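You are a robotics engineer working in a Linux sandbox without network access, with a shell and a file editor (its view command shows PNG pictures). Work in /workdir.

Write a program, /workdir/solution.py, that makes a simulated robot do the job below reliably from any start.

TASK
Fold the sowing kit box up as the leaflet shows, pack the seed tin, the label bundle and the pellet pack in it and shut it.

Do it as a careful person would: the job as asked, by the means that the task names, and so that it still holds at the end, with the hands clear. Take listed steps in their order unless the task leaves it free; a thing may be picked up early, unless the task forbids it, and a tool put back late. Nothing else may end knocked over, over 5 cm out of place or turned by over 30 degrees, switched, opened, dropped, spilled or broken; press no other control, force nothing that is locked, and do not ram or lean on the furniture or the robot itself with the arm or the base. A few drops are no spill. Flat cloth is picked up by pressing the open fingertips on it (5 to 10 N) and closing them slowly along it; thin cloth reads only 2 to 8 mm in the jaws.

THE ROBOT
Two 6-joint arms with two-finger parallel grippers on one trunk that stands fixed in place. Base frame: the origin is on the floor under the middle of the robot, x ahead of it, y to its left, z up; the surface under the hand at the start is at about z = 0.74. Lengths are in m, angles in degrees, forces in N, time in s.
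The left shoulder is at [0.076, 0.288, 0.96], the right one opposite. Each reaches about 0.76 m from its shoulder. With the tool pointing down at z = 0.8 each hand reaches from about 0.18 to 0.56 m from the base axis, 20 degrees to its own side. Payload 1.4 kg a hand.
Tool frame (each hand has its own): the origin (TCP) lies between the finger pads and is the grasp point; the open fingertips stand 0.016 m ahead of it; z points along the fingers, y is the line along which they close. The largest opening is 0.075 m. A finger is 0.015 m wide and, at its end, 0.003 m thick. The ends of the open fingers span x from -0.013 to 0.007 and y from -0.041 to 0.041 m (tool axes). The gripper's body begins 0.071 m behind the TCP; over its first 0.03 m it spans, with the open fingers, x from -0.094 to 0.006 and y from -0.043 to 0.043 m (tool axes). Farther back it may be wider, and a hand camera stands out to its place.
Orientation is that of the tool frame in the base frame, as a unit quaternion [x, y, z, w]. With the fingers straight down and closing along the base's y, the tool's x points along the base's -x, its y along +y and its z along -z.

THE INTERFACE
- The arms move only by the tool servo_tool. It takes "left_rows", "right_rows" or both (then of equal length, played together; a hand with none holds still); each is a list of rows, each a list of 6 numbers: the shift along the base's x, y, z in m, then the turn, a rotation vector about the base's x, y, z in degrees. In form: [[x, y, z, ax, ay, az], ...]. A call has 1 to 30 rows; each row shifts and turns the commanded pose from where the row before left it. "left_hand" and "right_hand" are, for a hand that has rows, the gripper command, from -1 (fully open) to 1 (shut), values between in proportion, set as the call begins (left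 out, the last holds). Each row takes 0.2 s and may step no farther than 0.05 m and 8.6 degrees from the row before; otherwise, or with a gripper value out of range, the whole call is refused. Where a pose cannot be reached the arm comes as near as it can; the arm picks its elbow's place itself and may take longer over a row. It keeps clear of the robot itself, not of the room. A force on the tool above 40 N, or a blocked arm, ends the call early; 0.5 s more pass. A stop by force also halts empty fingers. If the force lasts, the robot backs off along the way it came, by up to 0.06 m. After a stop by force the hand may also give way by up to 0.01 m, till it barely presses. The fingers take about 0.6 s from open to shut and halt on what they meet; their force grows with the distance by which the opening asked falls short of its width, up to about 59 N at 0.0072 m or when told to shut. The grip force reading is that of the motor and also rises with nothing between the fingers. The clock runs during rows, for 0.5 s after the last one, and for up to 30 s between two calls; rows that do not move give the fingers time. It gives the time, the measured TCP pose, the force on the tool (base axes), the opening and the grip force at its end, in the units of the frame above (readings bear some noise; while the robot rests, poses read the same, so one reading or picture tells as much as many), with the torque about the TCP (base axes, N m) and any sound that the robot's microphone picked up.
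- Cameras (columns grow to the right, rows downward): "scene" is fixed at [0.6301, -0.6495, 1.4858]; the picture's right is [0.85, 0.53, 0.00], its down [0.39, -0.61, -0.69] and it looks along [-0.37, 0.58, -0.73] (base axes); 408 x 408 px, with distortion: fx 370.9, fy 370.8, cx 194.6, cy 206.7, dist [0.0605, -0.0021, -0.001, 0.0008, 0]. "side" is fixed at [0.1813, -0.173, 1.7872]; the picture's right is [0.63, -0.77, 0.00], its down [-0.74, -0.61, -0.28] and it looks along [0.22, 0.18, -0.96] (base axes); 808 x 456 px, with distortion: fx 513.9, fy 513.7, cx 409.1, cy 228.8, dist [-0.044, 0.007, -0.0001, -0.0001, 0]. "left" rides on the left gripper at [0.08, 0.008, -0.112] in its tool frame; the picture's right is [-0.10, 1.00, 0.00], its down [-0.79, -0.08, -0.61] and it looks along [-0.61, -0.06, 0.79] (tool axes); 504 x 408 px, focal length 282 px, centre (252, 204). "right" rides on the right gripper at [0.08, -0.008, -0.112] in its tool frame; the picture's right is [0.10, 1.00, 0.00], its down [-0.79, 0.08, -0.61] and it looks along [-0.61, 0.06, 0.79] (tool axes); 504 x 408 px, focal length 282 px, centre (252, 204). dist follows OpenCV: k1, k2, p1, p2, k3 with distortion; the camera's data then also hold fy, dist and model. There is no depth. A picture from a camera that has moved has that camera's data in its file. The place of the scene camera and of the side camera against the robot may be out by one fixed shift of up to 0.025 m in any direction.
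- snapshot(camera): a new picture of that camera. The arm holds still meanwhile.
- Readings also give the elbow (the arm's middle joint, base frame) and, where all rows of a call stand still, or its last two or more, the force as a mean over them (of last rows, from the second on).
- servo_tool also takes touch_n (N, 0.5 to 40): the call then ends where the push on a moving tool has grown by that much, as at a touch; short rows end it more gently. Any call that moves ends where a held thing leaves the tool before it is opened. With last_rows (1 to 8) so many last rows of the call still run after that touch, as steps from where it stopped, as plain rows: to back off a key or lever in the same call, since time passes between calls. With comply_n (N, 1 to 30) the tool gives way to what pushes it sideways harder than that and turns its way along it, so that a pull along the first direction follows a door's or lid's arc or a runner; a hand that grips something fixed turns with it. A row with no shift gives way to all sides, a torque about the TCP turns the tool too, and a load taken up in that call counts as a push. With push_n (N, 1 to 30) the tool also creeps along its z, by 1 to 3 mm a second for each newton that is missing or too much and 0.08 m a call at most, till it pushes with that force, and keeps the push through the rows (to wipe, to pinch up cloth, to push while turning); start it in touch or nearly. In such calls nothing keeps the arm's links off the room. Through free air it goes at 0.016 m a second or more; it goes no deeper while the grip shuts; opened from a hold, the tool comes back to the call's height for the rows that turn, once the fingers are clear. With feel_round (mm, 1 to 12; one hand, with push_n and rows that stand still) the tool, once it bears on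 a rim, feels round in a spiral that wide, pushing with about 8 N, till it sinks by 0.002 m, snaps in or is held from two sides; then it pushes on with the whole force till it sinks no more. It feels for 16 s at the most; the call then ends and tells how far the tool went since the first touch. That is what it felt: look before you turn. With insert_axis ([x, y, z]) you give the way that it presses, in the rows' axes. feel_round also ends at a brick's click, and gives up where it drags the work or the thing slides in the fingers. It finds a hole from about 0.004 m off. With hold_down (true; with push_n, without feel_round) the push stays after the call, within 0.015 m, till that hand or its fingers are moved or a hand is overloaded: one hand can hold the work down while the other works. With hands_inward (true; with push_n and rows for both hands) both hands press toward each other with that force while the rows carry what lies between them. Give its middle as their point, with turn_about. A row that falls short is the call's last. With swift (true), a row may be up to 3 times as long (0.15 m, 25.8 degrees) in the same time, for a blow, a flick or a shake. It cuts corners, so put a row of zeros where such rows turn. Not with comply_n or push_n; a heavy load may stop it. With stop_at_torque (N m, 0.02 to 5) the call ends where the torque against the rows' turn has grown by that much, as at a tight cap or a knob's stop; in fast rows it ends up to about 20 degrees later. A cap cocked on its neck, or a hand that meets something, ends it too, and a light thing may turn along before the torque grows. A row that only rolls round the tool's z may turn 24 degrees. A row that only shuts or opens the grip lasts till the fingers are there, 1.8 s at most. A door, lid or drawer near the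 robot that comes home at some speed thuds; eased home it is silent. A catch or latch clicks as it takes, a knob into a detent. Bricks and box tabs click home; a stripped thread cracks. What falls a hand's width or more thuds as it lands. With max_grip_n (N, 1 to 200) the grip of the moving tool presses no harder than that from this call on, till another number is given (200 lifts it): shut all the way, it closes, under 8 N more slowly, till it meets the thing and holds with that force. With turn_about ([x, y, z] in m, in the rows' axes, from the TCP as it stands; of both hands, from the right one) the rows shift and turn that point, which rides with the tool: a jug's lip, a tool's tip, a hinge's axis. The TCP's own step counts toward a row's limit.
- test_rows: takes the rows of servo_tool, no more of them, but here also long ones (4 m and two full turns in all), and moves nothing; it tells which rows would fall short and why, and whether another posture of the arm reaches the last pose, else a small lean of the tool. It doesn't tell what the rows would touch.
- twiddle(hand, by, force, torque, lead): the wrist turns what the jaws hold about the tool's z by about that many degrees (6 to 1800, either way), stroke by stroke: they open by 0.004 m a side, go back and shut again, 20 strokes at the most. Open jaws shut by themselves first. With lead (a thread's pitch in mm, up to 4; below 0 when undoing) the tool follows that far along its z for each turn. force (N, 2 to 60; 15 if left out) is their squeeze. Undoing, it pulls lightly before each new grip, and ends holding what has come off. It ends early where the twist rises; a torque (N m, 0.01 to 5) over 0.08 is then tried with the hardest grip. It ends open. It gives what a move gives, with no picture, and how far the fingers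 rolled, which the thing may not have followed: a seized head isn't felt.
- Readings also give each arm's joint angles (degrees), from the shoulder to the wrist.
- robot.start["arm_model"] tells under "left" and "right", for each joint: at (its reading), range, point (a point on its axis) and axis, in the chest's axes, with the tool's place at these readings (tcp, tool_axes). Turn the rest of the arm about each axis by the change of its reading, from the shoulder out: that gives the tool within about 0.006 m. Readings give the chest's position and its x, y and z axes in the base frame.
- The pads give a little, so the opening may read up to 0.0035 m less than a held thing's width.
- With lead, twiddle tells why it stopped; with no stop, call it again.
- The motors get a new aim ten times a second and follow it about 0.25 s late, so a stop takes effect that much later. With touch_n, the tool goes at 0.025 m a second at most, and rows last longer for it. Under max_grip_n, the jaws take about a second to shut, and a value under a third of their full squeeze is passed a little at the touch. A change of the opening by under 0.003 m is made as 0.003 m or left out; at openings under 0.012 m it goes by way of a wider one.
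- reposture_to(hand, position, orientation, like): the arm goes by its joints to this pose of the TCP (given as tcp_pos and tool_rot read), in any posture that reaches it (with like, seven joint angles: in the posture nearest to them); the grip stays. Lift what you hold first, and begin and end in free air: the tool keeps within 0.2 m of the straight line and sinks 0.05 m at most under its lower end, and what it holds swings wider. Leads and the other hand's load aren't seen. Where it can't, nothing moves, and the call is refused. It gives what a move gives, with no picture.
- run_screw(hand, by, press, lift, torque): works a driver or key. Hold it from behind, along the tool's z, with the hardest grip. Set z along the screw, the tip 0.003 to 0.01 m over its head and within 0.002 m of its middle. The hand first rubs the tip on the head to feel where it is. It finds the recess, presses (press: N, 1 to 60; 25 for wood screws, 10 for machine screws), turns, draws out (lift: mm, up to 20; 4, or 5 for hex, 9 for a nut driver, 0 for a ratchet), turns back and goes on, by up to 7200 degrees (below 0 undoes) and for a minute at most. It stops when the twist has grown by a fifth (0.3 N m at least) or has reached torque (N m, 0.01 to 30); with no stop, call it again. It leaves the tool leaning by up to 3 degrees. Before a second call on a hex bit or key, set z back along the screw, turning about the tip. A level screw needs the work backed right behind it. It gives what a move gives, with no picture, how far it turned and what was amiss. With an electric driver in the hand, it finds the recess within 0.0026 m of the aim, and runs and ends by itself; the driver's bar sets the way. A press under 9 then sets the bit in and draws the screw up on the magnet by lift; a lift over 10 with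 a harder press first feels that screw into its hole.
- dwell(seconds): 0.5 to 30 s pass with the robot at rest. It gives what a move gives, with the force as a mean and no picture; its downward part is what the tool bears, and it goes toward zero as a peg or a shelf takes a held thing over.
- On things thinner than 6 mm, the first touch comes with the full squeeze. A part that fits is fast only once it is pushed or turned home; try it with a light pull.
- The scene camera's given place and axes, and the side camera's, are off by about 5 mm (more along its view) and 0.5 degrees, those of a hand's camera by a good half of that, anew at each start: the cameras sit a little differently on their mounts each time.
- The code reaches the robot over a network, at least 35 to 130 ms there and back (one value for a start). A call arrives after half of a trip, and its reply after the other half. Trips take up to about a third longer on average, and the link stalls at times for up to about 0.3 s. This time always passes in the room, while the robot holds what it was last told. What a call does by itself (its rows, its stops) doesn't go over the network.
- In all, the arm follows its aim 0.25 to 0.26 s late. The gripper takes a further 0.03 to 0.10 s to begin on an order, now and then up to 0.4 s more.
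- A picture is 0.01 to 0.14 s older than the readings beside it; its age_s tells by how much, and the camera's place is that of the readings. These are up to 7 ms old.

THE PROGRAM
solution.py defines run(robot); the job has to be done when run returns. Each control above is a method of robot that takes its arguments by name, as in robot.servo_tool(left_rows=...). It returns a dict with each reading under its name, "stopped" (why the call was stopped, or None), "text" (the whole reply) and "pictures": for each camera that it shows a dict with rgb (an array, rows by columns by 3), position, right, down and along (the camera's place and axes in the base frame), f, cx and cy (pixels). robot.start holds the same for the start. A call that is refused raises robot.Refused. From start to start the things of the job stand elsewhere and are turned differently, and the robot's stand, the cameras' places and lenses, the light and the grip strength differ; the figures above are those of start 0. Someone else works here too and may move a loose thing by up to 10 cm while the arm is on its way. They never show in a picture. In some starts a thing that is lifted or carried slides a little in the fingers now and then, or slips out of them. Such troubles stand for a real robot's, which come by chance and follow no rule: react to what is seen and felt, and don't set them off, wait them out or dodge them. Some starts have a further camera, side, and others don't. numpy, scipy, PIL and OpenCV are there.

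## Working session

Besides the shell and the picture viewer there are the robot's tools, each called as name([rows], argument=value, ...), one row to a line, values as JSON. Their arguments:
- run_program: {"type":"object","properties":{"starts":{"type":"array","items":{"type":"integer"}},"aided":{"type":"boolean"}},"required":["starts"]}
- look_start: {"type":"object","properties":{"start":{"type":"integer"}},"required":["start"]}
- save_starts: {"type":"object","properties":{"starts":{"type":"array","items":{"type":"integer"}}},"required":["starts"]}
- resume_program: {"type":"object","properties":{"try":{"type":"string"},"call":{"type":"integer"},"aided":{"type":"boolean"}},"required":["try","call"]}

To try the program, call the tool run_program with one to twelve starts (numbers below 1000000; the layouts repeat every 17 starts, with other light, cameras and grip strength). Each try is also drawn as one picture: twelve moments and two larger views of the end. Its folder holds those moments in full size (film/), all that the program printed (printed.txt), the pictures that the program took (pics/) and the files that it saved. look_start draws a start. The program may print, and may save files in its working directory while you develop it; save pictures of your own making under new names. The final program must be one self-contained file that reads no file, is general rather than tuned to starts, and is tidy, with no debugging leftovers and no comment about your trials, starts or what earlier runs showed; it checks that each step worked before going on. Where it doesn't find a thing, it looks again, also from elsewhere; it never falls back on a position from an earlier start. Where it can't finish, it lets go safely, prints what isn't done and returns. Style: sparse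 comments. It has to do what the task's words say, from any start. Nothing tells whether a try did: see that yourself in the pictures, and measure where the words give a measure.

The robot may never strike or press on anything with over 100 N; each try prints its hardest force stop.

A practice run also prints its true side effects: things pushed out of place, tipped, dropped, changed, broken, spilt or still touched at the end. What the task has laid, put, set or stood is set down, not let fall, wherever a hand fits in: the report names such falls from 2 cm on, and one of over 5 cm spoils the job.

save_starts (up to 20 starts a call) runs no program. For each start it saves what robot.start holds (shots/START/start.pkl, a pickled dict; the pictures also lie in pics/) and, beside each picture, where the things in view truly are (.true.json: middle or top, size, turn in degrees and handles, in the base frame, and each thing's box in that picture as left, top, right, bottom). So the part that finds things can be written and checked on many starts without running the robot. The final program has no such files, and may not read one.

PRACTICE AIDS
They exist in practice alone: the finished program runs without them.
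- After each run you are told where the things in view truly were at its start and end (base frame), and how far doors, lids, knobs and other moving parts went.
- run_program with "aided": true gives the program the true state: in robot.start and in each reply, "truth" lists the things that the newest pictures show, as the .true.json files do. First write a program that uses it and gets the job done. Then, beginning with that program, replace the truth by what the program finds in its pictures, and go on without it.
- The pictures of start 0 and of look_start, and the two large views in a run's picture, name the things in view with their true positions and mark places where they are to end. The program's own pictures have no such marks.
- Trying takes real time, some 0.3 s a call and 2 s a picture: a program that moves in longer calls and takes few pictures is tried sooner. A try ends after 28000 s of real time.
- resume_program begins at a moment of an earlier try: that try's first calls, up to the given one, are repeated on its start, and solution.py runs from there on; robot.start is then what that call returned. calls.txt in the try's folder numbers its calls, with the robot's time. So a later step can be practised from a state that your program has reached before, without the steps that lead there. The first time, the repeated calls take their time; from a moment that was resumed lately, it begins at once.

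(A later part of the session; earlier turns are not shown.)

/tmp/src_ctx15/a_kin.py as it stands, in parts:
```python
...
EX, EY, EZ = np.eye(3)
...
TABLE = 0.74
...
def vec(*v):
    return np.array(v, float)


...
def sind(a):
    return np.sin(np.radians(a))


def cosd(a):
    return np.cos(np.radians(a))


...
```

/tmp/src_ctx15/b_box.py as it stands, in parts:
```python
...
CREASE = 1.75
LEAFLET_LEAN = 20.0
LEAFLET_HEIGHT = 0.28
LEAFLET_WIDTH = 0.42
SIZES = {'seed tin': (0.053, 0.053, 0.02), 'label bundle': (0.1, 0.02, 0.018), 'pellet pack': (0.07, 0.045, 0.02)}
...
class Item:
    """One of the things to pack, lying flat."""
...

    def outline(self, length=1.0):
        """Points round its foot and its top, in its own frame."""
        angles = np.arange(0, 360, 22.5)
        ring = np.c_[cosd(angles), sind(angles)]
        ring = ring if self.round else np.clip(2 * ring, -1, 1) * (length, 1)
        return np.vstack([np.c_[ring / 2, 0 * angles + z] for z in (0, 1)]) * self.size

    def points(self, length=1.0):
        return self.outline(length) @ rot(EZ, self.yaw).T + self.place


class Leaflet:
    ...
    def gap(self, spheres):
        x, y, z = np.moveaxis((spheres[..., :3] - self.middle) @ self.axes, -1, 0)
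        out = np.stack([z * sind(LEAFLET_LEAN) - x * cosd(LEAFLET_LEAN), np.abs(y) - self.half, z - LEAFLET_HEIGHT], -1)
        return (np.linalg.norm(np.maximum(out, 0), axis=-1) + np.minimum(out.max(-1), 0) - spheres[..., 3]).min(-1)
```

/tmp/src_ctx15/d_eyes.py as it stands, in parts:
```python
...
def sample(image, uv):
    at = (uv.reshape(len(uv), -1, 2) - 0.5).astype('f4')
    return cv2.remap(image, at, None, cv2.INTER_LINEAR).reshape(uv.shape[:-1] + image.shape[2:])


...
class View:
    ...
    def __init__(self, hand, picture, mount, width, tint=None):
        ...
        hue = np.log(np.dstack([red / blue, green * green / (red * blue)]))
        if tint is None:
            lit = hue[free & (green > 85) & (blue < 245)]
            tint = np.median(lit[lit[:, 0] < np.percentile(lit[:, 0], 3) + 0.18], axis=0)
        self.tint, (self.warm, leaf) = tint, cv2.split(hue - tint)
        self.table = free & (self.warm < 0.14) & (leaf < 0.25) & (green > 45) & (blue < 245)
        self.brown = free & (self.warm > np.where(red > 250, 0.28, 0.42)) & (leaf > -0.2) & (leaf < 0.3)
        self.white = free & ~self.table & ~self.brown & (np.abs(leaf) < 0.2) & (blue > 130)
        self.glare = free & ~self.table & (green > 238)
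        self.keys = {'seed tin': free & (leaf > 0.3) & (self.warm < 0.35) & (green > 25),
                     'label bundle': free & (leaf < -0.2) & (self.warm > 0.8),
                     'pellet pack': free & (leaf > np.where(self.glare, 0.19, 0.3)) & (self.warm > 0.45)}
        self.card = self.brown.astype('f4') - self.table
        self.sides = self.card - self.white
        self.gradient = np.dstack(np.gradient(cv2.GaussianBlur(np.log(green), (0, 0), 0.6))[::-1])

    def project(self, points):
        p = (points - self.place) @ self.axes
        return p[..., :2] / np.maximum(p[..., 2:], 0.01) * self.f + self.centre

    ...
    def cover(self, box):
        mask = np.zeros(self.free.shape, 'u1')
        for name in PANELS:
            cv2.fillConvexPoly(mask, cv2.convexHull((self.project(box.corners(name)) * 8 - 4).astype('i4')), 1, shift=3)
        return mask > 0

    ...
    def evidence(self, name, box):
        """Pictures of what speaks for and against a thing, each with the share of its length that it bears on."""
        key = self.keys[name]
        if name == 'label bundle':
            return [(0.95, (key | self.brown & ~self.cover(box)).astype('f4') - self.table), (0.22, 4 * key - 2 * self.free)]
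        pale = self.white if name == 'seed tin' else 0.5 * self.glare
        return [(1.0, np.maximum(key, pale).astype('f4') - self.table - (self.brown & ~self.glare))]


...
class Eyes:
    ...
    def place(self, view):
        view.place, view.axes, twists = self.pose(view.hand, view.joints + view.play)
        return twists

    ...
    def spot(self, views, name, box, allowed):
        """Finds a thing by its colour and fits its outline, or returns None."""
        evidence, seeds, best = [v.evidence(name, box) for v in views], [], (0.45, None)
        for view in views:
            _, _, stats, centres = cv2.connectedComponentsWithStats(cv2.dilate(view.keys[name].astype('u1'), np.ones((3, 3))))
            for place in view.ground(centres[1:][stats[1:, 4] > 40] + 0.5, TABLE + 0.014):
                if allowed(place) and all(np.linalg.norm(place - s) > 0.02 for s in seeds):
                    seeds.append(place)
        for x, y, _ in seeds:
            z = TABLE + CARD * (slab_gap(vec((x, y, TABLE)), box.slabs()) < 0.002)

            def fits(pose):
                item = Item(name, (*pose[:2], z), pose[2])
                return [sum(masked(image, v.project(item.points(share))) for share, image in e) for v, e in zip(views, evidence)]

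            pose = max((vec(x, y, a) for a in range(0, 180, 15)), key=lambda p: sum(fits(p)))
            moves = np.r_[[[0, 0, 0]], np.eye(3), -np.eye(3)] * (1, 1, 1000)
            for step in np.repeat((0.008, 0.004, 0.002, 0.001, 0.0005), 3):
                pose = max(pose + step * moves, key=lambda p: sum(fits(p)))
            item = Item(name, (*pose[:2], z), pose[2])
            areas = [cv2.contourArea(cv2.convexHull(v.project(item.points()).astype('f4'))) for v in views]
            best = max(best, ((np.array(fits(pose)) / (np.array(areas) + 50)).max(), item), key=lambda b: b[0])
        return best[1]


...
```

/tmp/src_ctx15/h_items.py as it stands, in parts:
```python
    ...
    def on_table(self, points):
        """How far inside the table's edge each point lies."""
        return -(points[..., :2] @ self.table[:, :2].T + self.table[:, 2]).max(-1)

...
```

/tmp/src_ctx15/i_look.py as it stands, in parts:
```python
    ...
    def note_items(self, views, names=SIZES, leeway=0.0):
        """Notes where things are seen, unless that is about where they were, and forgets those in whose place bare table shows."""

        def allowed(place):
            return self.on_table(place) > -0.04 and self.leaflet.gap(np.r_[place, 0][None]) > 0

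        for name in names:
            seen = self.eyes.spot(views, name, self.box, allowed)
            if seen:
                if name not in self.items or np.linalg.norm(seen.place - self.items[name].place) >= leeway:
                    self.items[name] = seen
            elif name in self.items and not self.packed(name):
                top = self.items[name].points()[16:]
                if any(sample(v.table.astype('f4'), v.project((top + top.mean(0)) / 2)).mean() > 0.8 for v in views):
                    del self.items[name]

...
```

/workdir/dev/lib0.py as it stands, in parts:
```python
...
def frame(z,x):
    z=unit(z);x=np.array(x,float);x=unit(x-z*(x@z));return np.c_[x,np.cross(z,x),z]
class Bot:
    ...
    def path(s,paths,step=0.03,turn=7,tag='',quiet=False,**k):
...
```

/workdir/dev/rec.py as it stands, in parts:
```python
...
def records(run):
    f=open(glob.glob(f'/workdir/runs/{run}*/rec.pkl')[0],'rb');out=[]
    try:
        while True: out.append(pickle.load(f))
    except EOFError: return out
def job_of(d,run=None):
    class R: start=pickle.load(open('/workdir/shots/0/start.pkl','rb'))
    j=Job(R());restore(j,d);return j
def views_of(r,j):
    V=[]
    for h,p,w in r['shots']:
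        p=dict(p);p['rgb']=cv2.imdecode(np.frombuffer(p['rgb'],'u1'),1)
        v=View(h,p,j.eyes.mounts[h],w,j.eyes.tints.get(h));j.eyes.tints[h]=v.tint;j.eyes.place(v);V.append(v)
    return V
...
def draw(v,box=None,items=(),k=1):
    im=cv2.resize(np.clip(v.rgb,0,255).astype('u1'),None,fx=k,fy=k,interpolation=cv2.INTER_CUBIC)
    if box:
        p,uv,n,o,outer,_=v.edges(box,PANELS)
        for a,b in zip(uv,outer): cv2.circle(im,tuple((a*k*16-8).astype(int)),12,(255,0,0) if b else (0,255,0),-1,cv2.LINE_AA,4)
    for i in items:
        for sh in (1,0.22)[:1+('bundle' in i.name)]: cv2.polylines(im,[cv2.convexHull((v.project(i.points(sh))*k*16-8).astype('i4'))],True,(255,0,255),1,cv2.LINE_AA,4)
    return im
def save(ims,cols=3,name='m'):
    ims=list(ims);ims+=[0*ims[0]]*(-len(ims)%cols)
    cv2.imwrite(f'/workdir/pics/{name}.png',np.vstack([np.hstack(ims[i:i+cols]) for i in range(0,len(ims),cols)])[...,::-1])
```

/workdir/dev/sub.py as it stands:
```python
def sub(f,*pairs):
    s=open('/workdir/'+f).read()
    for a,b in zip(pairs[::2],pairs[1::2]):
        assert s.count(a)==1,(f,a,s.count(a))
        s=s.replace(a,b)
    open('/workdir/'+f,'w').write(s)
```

```bash
cd /workdir; for r in 1 3 4 5 6 12; do echo == $r; grep -n -E "^(SURVEY|HOVER|SEARCH)|TROUBLE the|STEP (find|put|pack)" runs/081_start$r/out.txt | sed -E 's/box [-0-9. ]+err [-0-9. ]+//; s/[A-Z]+=-?[0-9]+\??(\([-+0-9]+\))? //g' | cut -c1-150; grep -n "MISSING" runs/081_start$r/out.txt | head -1 | cut -c1-40; done
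```

```text
== 1
16:SURVEY #23 t56 cpu4.7 bundle[-2 5]0 t pack[2 2]0 MISSING seed tin
18:STEP find the seed tin 1
28:SEARCH #39 t97 cpu0.5 bundle[-3 4]2 t pack[3 -1]0 MISSING seed tin
29:STEP find the seed tin 2
40:SEARCH #56 t138 cpu0.5 bundle[-3 4]2 t pack[2 1]2 MISSING seed tin
41:STEP put the label bundle aside 1
45:HOVER #59 t143 cpu0.0 bundle[5 4]2 t pack[2 1]2 MISSING seed tin
65:STEP put the pellet pack aside 1
70:HOVER #82 t189 cpu0.0 bundle[5 3]1 t pack[2 -2]1 MISSING seed tin
16:SURVEY #23 t56 cpu4.7 box 386 116 43.
== 3
16:SURVEY #23 t56 cpu4.9 ed tin[1 -0] bundle[-4 -7]2 t pack[1 -0]-0
18:STEP put the seed tin aside 1
22:HOVER #26 t63 cpu0.0 bundle[-4 -7]2 t pack[1 -0]-0 MISSING seed tin
23:TROUBLE the seed tin is gone
31:STEP put the label bundle aside 1
36:HOVER #38 t90 cpu0.1 bundle[-2 -8]1 t pack[1 -0]-0 ed tin[2 -3]
56:STEP put the pellet pack aside 1
61:HOVER #60 t133 cpu0.0 bundle[-8 -1]1 t pack[1 0]-1 ed tin[2 -3]
80:STEP put the seed tin aside 2
85:HOVER #82 t178 cpu0.0 bundle[-8 -1]1 t pack[2 -1]0 ed tin[2 -3]
22:HOVER #26 t63 cpu0.0 box 323 219 -13.
== 4
15:SURVEY #22 t57 cpu5.1 ed tin[4 2] bundle[-3 2]1 t pack[3 -1]-0
17:STEP put the label bundle aside 1
21:HOVER #25 t65 cpu0.1 ed tin[4 2] bundle[0 1]-0 t pack[3 -1]-0
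40:STEP put the pellet pack aside 1
45:HOVER #47 t109 cpu0.0 ed tin[4 2] bundle[2 0]0 t pack[3 1]0
1046:STEP find the seed tin 1
1057:SEARCH #758 t1429 cpu0.5 bundle[-4 -3]0 t pack[3 -3]-0 MISSING seed tin
1058:STEP find the seed tin 2
1063:SEARCH #765 t1446 cpu0.3 bundle[-4 -0]-0 t pack[3 -2]0 ed tin[5 2]
1064:STEP pack the seed tin 1
1068:HOVER #768 t1450 cpu0.0 bundle[-4 -0]-0 t pack[3 -2]0 ed tin[7 4]
1092:STEP pack the label bundle 1
1097:HOVER #795 t1496 cpu0.0 bundle[-5 -1]1 t pack[3 -2]0 ed tin[9 4]
1119:STEP pack the pellet pack 1
1124:HOVER #820 t1542 cpu0.0 bundle[-8 3]1 t pack[1 -2]0 ed tin[10 5]
776:LOOK #556 t1038 cpu1.6 box 368 -39 2
== 5
15:SURVEY #22 t54 cpu5.6 ed tin[1 -1] bundle[-6 -4]-1 t pack[1 -0]-2
17:STEP put the seed tin aside 1
21:HOVER #25 t60 cpu0.0 ed tin[1 1] bundle[-6 -4]-1 t pack[1 -0]-2
42:STEP put the label bundle aside 1
47:HOVER #49 t106 cpu0.1 ed tin[5 0] bundle[-2 -3]0 t pack[1 -0]-2
67:STEP put the pellet pack aside 1
72:HOVER #72 t149 cpu0.0 ed tin[5 0] bundle[0 -2]0 t pack[2 -2]0
1552:STEP pack the seed tin 1
1557:HOVER #1142 t2097 cpu0.0 bundle[0 -2]0 t pack[1 -4]0 MISSING seed tin
1558:TROUBLE the seed tin is gone
1567:STEP find the seed tin 1
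1571:SEARCH #1156 t2124 cpu0.2 bundle[-0 -3]-1 t pack[2 -3]0 ed tin[3 -4]
1572:STEP pack the seed tin 2
1576:HOVER #1159 t2130 cpu0.0 bundle[-0 -3]-1 t pack[2 -3]0 ed tin[3 -4]
1596:STEP pack the label bundle 1
1601:HOVER #1182 t2172 cpu0.1 bundle[-2 -3]0 t pack[2 -3]0 ed tin[1 1]
1621:STEP pack the pellet pack 1
1626:HOVER #1205 t2218 cpu0.0 bundle[-1 4]0 t pack[1 -3]-0 ed tin[2 1]
1557:HOVER #1142 t2097 cpu0.0 box 375 -3
== 6
15:SURVEY #22 t54 cpu4.9 bundle[-3 -1]-0 t pack[2 -3]2 MISSING seed tin
17:STEP find the seed tin 1
20:SEARCH #26 t64 cpu0.2 bundle[-3 -2]1 t pack[1 -1]-0 ed tin[-2 -1]
21:STEP put the pellet pack aside 1
25:HOVER #29 t72 cpu0.0 bundle[-3 -2]1 t pack[2 -2]0 ed tin[-2 -1]
1085:STEP find the seed tin 2
1096:SEARCH #788 t1411 cpu0.5 bundle[-4 -3]0 t pack[2 -4]-0 MISSING seed tin
1097:STEP find the seed tin 3
1108:SEARCH #805 t1453 cpu0.5 bundle[-3 -3]0 t pack[2 -4]-1 MISSING seed tin
1109:STEP find the seed tin 4
1113:SEARCH #810 t1464 cpu0.2 bundle[-2 -2]0 t pack[0 -4]0 ed tin[0 -1]
1114:STEP pack the seed tin 1
1118:HOVER #813 t1469 cpu0.0 bundle[-2 -2]0 t pack[0 -4]0 ed tin[8 1]
1119:TROUBLE the seed tin lies otherwise than it seemed
1127:STEP pack the seed tin 2
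1137:STEP pack the seed tin 3
1142:HOVER #834 t1513 cpu0.0 bundle[-2 -2]0 t pack[0 -4]0 ed tin[5 -0]
1164:STEP pack the label bundle 1
1169:HOVER #859 t1555 cpu0.0 bundle[4 -2]0 t pack[0 -4]0 ed tin[8 0]
1190:STEP pack the pellet pack 1
1195:HOVER #883 t1599 cpu0.0 bundle[7 4]1 t pack[0 -3]0 ed tin[7 1]
15:SURVEY #22 t54 cpu4.9 box 450 148 -20
== 12
16:SURVEY #23 t58 cpu5.4 ed tin[1 1] bundle[8 9]-2 t pack[-3 3]-2
18:STEP put the seed tin aside 1
22:HOVER #26 t65 cpu0.0 ed tin[1 1] bundle[8 9]-2 t pack[-3 3]-2
41:STEP put the label bundle aside 1
46:HOVER #48 t104 cpu0.1 ed tin[1 -1] bundle[13 8]0 t pack[-3 3]-2
53:TROUBLE the label bundle is not in the jaws
```

```bash
cd /workdir; cat > /tmp/t1.py <<'E'
import sys;sys.path.insert(0,'/workdir/dev')
from rec import *
ims=[]
for run,n,kind in (('081_start3',26,'hover'),('081_start5',1142,'hover'),('081_start1',23,'survey'),('081_start4',556,'look'),('081_start6',22,'survey'),('081_start6',788,'search')):
    r=[r for r in records(run) if r['n']==n and r['kind']==kind][0]
    j=job_of(r['after']);V=views_of(r,j);t=r['truth'].get('seed tin')
    it=Item('seed tin',(*t['centre'][:2],TABLE),0)
    best=sorted(V,key=lambda v:np.linalg.norm(v.project(it.place[None])[0]-v.centre))[:2]
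    for v in best:
        u=v.project(it.points()[16:]).mean(0).astype(int);u=np.clip(u,70,(434,338))
        im=draw(v,None,[it],2)[2*u[1]-140:2*u[1]+140,2*u[0]-140:2*u[0]+140]
        m=np.dstack([v.keys['seed tin'],v.table,v.white]).astype('u1')*255;m=cv2.resize(m,None,fx=2,fy=2,interpolation=0)[2*u[1]-140:2*u[1]+140,2*u[0]-140:2*u[0]+140]
        ims.append(np.vstack([im,m]))
        top=it.points()[16:];c=v.project(0.3*top+0.7*top.mean(0))
        print(run,n,v.hand,sample(v.rgb,c).mean(0).round(),sample(v.warm,c).mean().round(2),v.tint.round(2),t['centre'])
save(ims,5)
E
python /tmp/t1.py
```

```text
081_start3 26 right [229. 231. 215.] 0.07 [-0.    0.06] [0.45, -0.058, 0.75]
081_start5 1142 right [233. 231. 220.] 0.12 [-0.06  0.05] [0.415, -0.3, 0.75]
081_start1 23 right [205. 216. 209.] 0.15 [-0.16  0.09] [0.378, -0.208, 0.75]
081_start1 23 right [182. 192. 180.] 0.18 [-0.16  0.09] [0.378, -0.208, 0.75]
081_start4 556 left [216. 222. 212.] 0.11 [-0.1   0.08] [0.64, -0.06, 0.75]
081_start4 556 right [233. 238. 227.] 0.1 [-0.08  0.08] [0.64, -0.06, 0.75]
081_start6 22 right [244. 242. 227.] 0.15 [-0.08  0.05] [0.719, -0.104, 0.75]
081_start6 22 right [248. 250. 241.] 0.11 [-0.08  0.05] [0.719, -0.104, 0.75]
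081_start6 788 right [71. 66. 58.] 0.28 [-0.08  0.05] [0.719, -0.104, 0.75]
081_start6 788 left [234. 238. 232.] 0.12 [-0.11  0.03] [0.719, -0.104, 0.75]
```

View /workdir/pics/m.png

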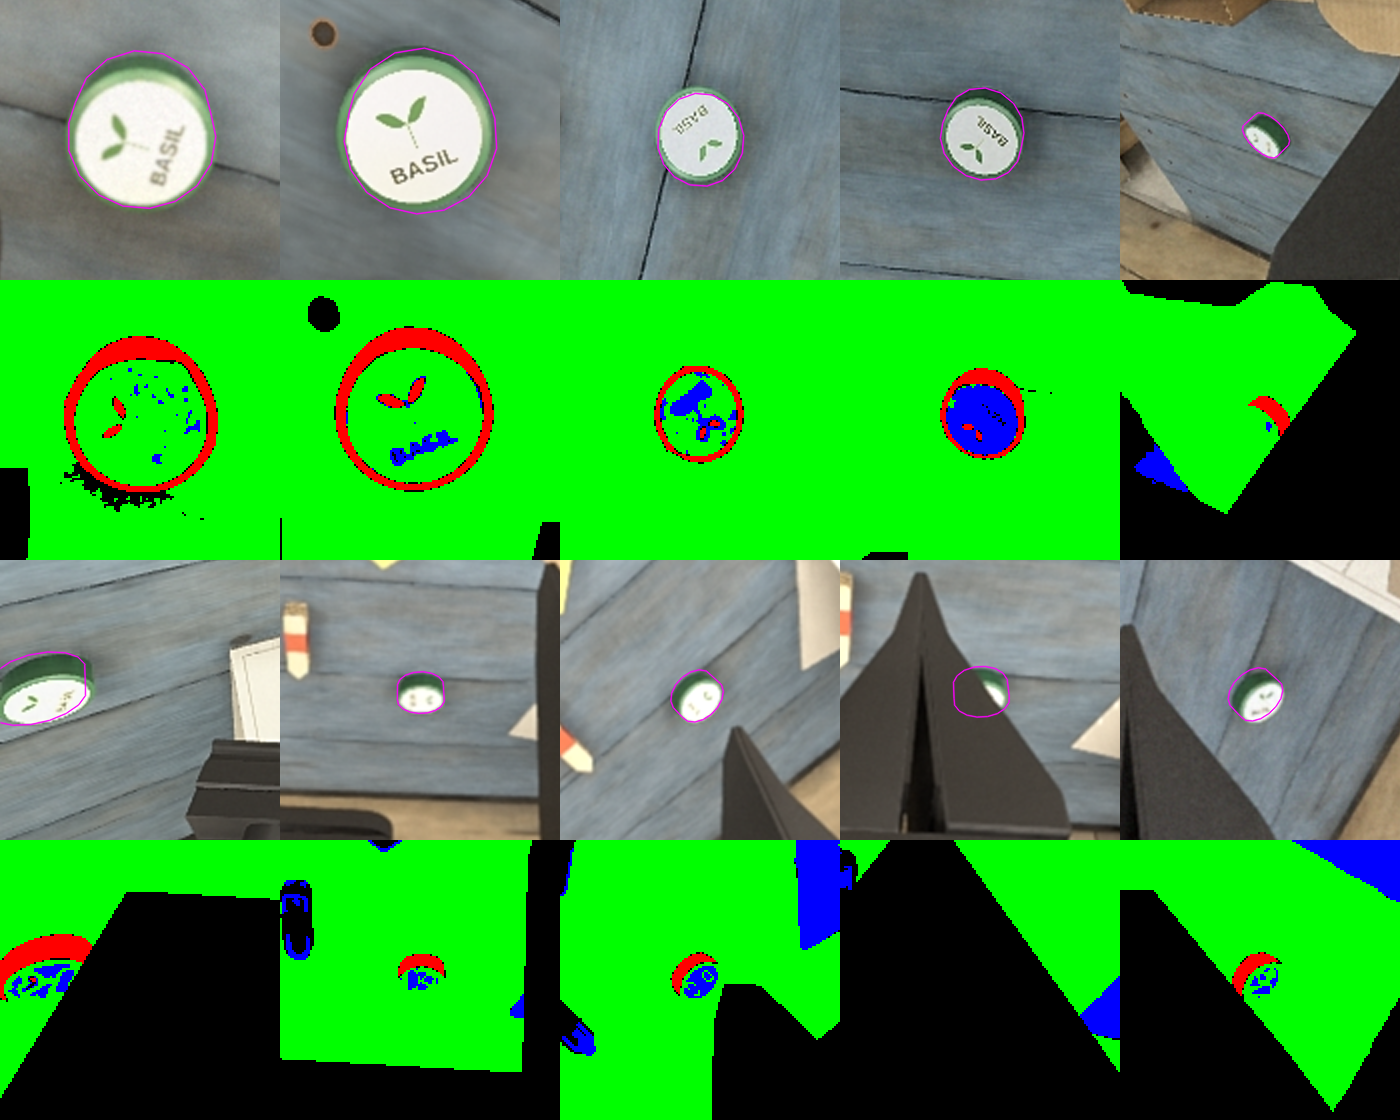

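```bash
cd /workdir; cat > /tmp/e.py <<'E'
import sys;sys.path.insert(0,'/workdir/dev')
from sub import sub
sub('src/d_eyes.py',"""        self.glare = free""","""        level = np.median(green[self.table]) if self.table.any() else 130
        self.bare = self.table & (green < min(1.4 * level, (level + 255) / 2))
        self.glare = free""",
"""        pale = self.white if name == 'seed tin' else 0.5 * self.glare
        return [(1.0, np.maximum(key, pale).astype('f4') - self.table - (self.brown & ~self.glare))]""",
"""        if name == 'seed tin':
            return [(1.0, np.maximum(1.5 * key, 0.8 * (self.white | self.table & ~self.bare)) - self.bare - self.brown)]
        return [(1.0, np.maximum(key, 0.5 * self.glare) - self.table - (self.brown & ~self.glare))]""")
sub('src/i_look.py',"v.table.astype('f4')","v.bare.astype('f4')")
E
python /tmp/e.py; cat dev/plan.py | head -20; cat > dev/it.py <<'E'
import sys;sys.path.insert(0,'/workdir/dev')
from rec import *
import os,collections
names=[n for n in SIZES if sys.argv[1] in n]
C=collections.Counter();E=collections.defaultdict(list)
for d in sorted(sum([glob.glob('/workdir/runs/'+p+'*') for p in sys.argv[2:]],[])):
    run=os.path.basename(d)
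    if not os.path.exists(d+'/rec.pkl'): continue
    f=open(d+'/rec.pkl','rb');k=0
    while True:
        try: r=pickle.load(f)
        except EOFError: break
        k+=1
        if r['kind']=='calibrate' or r['kind']=='look' and k%3 or not r['shots']: continue
        j=job_of(r['after']);V=views_of(r,j)
        allowed=lambda p: j.on_table(p) > -0.04 and j.leaflet.gap(np.r_[p, 0][None]) > 0
        for n in names:
            if r['kind']=='hover' and r['name']!=n or n not in r['truth']: continue
            t=r['truth'][n];s=j.eyes.spot(V,n,j.box,allowed)
            it=Item(n,(*t['centre'][:2],TABLE),t.get('yaw',0));top=it.points()[16:]
            gone=any(sample(v.bare.astype('f4'), v.project((top + top.mean(0)) / 2)).mean() > 0.8 for v in V)
            vis=max(sample(v.free,v.project(top)).mean() for v in V)>0.95 and n in r['seen']
            e=None if s is None else np.linalg.norm(s.place[:2]-t['centre'][:2])*1e3
            C[r['kind'],bool(vis),s is not None]+=1
            if s is not None and n in r['seen']: E[r['kind']].append(e)
            if gone and s is None or s is not None and e>15 and n in r['seen'] or s is None and vis and r['kind']!='look': print(run,r['n'],r['kind'],n,'gone'*gone,e and round(e),flush=True)
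print(sorted(C.items()));print({k:np.percentile(v,[50,90,100]).round(1).tolist() for k,v in E.items()})
E
time python dev/it.py tin 077 081
```

```text
"""Offline planning helpers: exec the sources with a fake robot."""
import glob,pickle,sys,time
import numpy as np
G={'__name__':'sol','MOCK':True,'STATE_BYTES':None}
src=''.join(open(f).read() for f in sorted(glob.glob('/workdir/src/*.py')))+open('/workdir/dev/shim.py').read()
exec(compile(src,'src','exec'),G);globals().update({k:v for k,v in G.items() if not k.startswith('__')})
LOG=[]
G['say']=lambda *a:LOG.append(' '.join(map(str,a)))
class Planned(Exception): pass
def planner(box,leaflet=((0.616,-0.056),(0.530,0.362)),edge=0.15):
    class R: start=pickle.load(open('/workdir/shots/0/start.pkl','rb'))
    job=Job(R());job.box=box;job.leaflet=Leaflet(vec(*leaflet[0],TABLE),vec(*leaflet[1],TABLE))
    job.table=np.array([[-1,0,edge],[1,0,-1.],[0,1,-1],[0,-1,-1]])
    def stop(*a,**k): raise Planned
    job.take_hold=job.let_go=job.park=stop
    pair=job.pair
    def spy(*a,**k):
        r=pair(*a,**k);LOG.append(f'score {r[2]:.1f}');return r
    job.pair=spy
    return job
[(('hover', False, False), 1), (('hover', True, True), 17), (('look', False, False), 20), (('look', False, True), 4), (('look', True, False), 10), (('look', True, True), 116), (('search', True, True), 12), (('survey', True, True), 15)]
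{'survey': [1.5, 3.1, 4.2], 'look': [2.5, 6.1, 9.0], 'hover': [2.7, 6.0, 8.3], 'search': [2.5, 3.7, 3.7]}
real	0m21.648s
user	0m17.521s
sys	0m1.067s
```

```bash
cd /workdir; python dev/it.py bundle 077 081 & python dev/it.py pack 077 081; wait; sed -n 41,60p runs/081_start12/out.txt | cut -c1-200; grep -c . runs/081_start12/out.txt; sed -n 17,32p runs/081_start3/out.txt | cut -c1-220
```

```text
081_start1 134 look label bundle  15
[(('hover', True, True), 18), (('look', False, False), 12), (('look', False, True), 16), (('look', True, False), 10), (('look', True, True), 112), (('search', True, True), 12), (('survey', False, False), 1), (('survey', True, True), 14)]
{'survey': [2.1, 3.0, 4.3], 'look': [3.8, 8.8, 14.6], 'hover': [2.8, 3.9, 4.5], 'search': [2.8, 4.5, 4.6]}
[(('hover', False, True), 4), (('hover', True, True), 13), (('look', False, False), 29), (('look', False, True), 17), (('look', True, False), 4), (('look', True, True), 100), (('search', False, True), 2), (('search', True, True), 10), (('survey', False, True), 1), (('survey', True, True), 14)]
{'survey': [6.8, 10.9, 12.2], 'hover': [7.8, 14.0, 14.9], 'look': [7.6, 12.3, 15.4], 'search': [4.2, 6.2, 8.7]}
STEP put the label bundle aside 1
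carry label bundle 26.2 right [-0.21 -0.15 0.97] to [500 -280 740] 0
#45 L[0 263 245] w0 f[-0 -1 0]  box 374 121 2.1
#46 R[189 -321 85] w55 f[4 1 0]  box 374 121 1.9
#47 R[189 -321 85] w55 f[1 -0 -1] 
HOVER #48 t104 cpu0.1 box 375 120 1.6 err 1.2 -0.7 -0.3  ed tin[1 -1] bundle[13 8]0 t pack[-3 3]-2
#49 R[194 -322 32] w55 f[-2 1 0] 
#50 R[194 -322 7] w55 f[2 0 -1] 
#51 R[194 -322 8] w55 f[0 -0 -0] 
#52 R[193 -322 5] w0 f[1 1 0] 
#53 R[193 -322 5] w0 f[-1 -0 -0] 
  held 0.0
TROUBLE the label bundle is not in the jaws
#54 L[-1 263 245] w0 f[-0 -0 0] 
#55 R[193 -322 4] w0 f[-1 -0 1] 
#56 R[180 -329 100] w0 f[0 0 0] 
#57 R[-26 -499 241] w0 f[-2 1 -1]  box 374 121 1.8
#58 R[-65 -60 215] w0 f[2 1 0]  box 374 121 2.1
#60 L[-63 180 220] w0 f[-0 -1 0]  box 374 121 2.0
LOOK #61 t128 cpu1.2 box 376 120 1.6 err 1.7 -0.8 -0.4  bundle[11 7]0
1395
  leaflet [0.634 0.036] [0.604 0.459] near 0.162 right -0.484 home [0.385 -0.040 0.000] rig [-0.2 0.4 0.1 0.9 1.5 0.8 3.8 -2.3 -1.6] [0.3 0.2 0.1 3.7 -1.8 -2.2 15.2 1.7 -4.7]
STEP put the seed tin aside 1
carry seed tin 26.6 right [-0.00 -0.00 1.00] to [400 -300 740] 0
#24 R[185 -238 85] w75 f[1 1 -1] 
#25 R[185 -238 85] w75 f[1 1 -0] 
HOVER #26 t63 cpu0.0 box 323 219 -13.6 err -2.0 -0.4 0.3  bundle[-4 -7]2 t pack[1 -0]-0 MISSING seed tin
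TROUBLE the seed tin is gone
#27 L[-1 170 240] w0 f[1 0 0] 
#28 R[184 -237 85] w75 f[-2 -2 1] 
#29 R[188 -233 187] w75 f[0 -0 0]  box 325 219 -14.0
#30 R[181 -570 239] w75 f[-1 -0 -0]  box 325 219 -13.9
#31 R[-38 -75 216] w0 f[0 1 -1] 
#33 L[-80 146 186] w0 f[-0 0 -0] 
LOOK #34 t79 cpu1.3 box 324 218 -13.7 err -1.4 -1.1 0.2  bundle[-4 -7]2
STEP put the label bundle aside 1
carry label bundle 29.3 right [-0.00 -0.00 1.00] to [360 -280 740] 0
```

```bash
cd /workdir; cat > /tmp/t1.py <<'E'
import sys;sys.path.insert(0,'/workdir/dev')
from rec import *
import os
ims=[]
for run in ('081_start12','081_start3','081_start1','081_start2','081_start6'):
  for r in [r for r in records(run) if r['kind']=='hover' and r['name']=='label bundle'][:1]+([r for r in records(run) if r['n']==61] if run=='081_start12' else []):
    j=job_of(r['after']);V=views_of(r,j);t=r['truth'].get('label bundle');print(run,r['n'],t,j.items['label bundle'].place,j.items['label bundle'].yaw)
    it=j.items['label bundle'];tr=Item('label bundle',(*t['centre'][:2],TABLE),t['yaw'])
    v=sorted(V,key=lambda v:np.linalg.norm(v.project(it.place[None])[0]-v.centre))[0]
    u=v.project(it.points()[16:]).mean(0).astype(int);u=np.clip(u,110,(394,298))
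    im=draw(v,None,[it],2);cv2.polylines(im,[cv2.convexHull((v.project(tr.points())*32-8).astype('i4'))],True,(0,255,0),1,cv2.LINE_AA,4)
    ims.append(im[2*u[1]-220:2*u[1]+220,2*u[0]-220:2*u[0]+220])
save(ims,3)
E
python /tmp/t1.py | cut -c1-330
```

```text
081_start12 48 {'name': 'label bundle', 'centre': [0.566, -0.202, 0.749], 'size': [0.1, 0.02, 0.018], 'yaw': 37.0, 'tilt': 0, 'foot_top_z': [0.74, 0.758]} [ 0.5787 -0.1941  0.74  ] 37.5
081_start12 61 {'name': 'label bundle', 'centre': [0.59, -0.114, 0.749], 'size': [0.1, 0.02, 0.018], 'yaw': 35.0, 'tilt': 0, 'foot_top_z': [0.74, 0.758]} [ 0.6013 -0.1067  0.74  ] 35.0
081_start3 38 {'name': 'label bundle', 'centre': [0.359, -0.134, 0.749], 'size': [0.1, 0.02, 0.018], 'yaw': -114.0, 'tilt': 0, 'foot_top_z': [0.74, 0.758]} [ 0.3575 -0.1416  0.74  ] 67.0
081_start1 48 {'name': 'label bundle', 'centre': [0.566, -0.202, 0.749], 'size': [0.1, 0.02, 0.018], 'yaw': 37.0, 'tilt': 0, 'foot_top_z': [0.74, 0.758]} [ 0.5787 -0.1941  0.74  ] 37.5
081_start2 50 {'name': 'label bundle', 'centre': [0.299, -0.031, 0.749], 'size': [0.1, 0.02, 0.018], 'yaw': 66.0, 'tilt': 0, 'foot_top_z': [0.74, 0.758]} [ 0.3054 -0.0207  0.74  ] 65.5
081_start6 859 {'name': 'label bundle', 'centre': [0.641, -0.238, 0.749], 'size': [0.1, 0.02, 0.018], 'yaw': 179.0, 'tilt': 0, 'foot_top_z': [0.74, 0.758]} [ 0.645  -0.2404  0.74  ] -0.5
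```

View /workdir/pics/m.png

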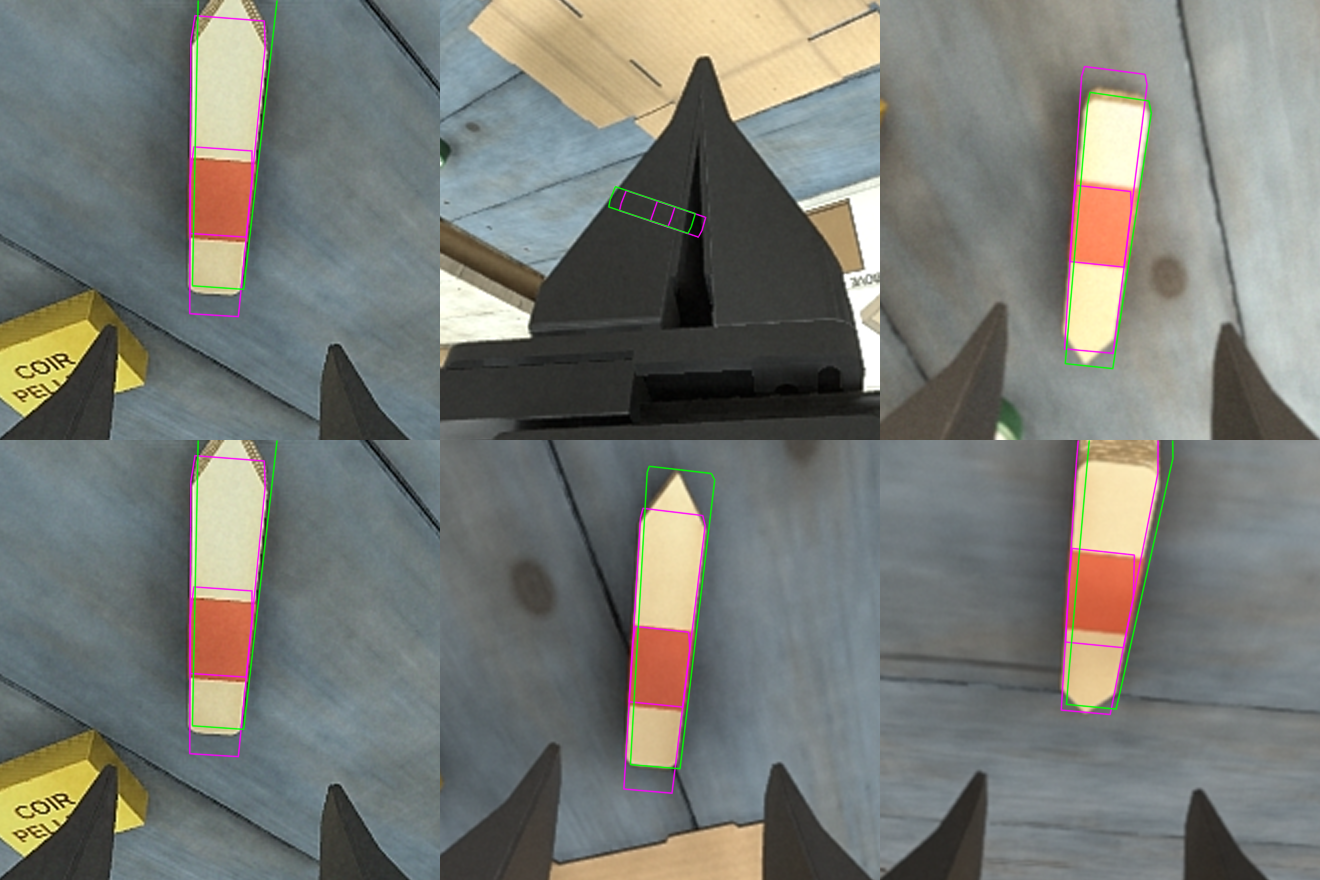

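```bash
cd /workdir; cat > /tmp/e.py <<'E'
import sys;sys.path.insert(0,'/workdir/dev')
from sub import sub
sub('src/b_box.py','''    def outline(self, length=1.0):
        """Points round its foot and its top, in its own frame."""''','''    def outline(self, length=1.0, offset=0.0):
        """Points round its foot and its top, or round a share of its length, in its own frame."""''',
"for z in (0, 1)]) * self.size\n","for z in (0, 1)]) * self.size + offset * EX\n",
"""    def points(self, length=1.0):
        return self.outline(length) @""","""    def points(self, *part):
        return self.outline(*part) @""",
"LEAFLET_LEAN = 20.0\n","BAND_OFFSET = 0.01\nLEAFLET_LEAN = 20.0\n")
sub('src/d_eyes.py',"each with the share of its length that it bears on","each with the part of it that it bears on",
"""            return [(0.95, (key | self.brown & ~self.cover(box)).astype('f4') - self.table), (0.22, 4 * key - 2 * self.free)]""",
"""            body = key | (self.brown | self.white) & ~self.cover(box)
            return [((0.95,), body.astype('f4') - self.bare), ((0.22, BAND_OFFSET), 4 * key - 2 * self.free)]""",
"[(1.0, np.maximum(1.5","[((), np.maximum(1.5","[(1.0, np.maximum(key","[((), np.maximum(key",
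"item.points(share))) for share, image in e)","item.points(*part))) for part, image in e)",
"""            pose = max((vec(x, y, a) for a in range(0, 180, 15)), key=lambda p: sum(fits(p)))
            moves = np.r_[[[0, 0, 0]], np.eye(3), -np.eye(3)] * (1, 1, 1000)
            for step in np.repeat((0.008, 0.004, 0.002, 0.001, 0.0005), 3):
                pose = max(pose + step * moves, key=lambda p: sum(fits(p)))
""","""            def refined(pose):
                for step in np.repeat((0.008, 0.004, 0.002, 0.001, 0.0005), 3):
                    pose = max(pose + step * moves, key=lambda p: sum(fits(p)))
                return pose

            moves, offset = np.r_[[[0, 0, 0]], np.eye(3), -np.eye(3)] * (1, 1, 1000), BAND_OFFSET * (name == 'label bundle')
            starts = [max((vec(x - offset * cosd(a), y - offset * sind(a), a) for a in range(first, first + 180, 15)), key=lambda p: sum(fits(p)))
                      for first in (0, 180)[:1 + (offset > 0)]]
            pose = max(map(refined, starts), key=lambda p: sum(fits(p)))
""")
E
python /tmp/e.py; python dev/it.py bundle 077 081 & python dev/it.py tin 081; wait
```

```text
[(('hover', True, True), 12), (('look', False, False), 18), (('look', False, True), 3), (('look', True, False), 6), (('look', True, True), 74), (('search', True, True), 9), (('survey', True, True), 9)]
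{'survey': [1.5, 3.7, 4.2], 'search': [3.1, 3.7, 3.7], 'look': [2.4, 5.9, 8.7], 'hover': [2.8, 7.2, 8.3]}
081_start2 937 look label bundle  19
081_start5 1224 look label bundle  17
081_start6 879 look label bundle  17
[(('hover', False, True), 4), (('hover', True, True), 13), (('look', False, False), 25), (('look', False, True), 21), (('look', True, False), 3), (('look', True, True), 101), (('search', False, True), 2), (('search', True, True), 10), (('survey', False, True), 1), (('survey', True, True), 14)]
{'survey': [3.2, 4.5, 5.2], 'hover': [4.6, 7.7, 12.8], 'look': [3.6, 6.5, 19.0], 'search': [4.4, 5.0, 5.6]}
```

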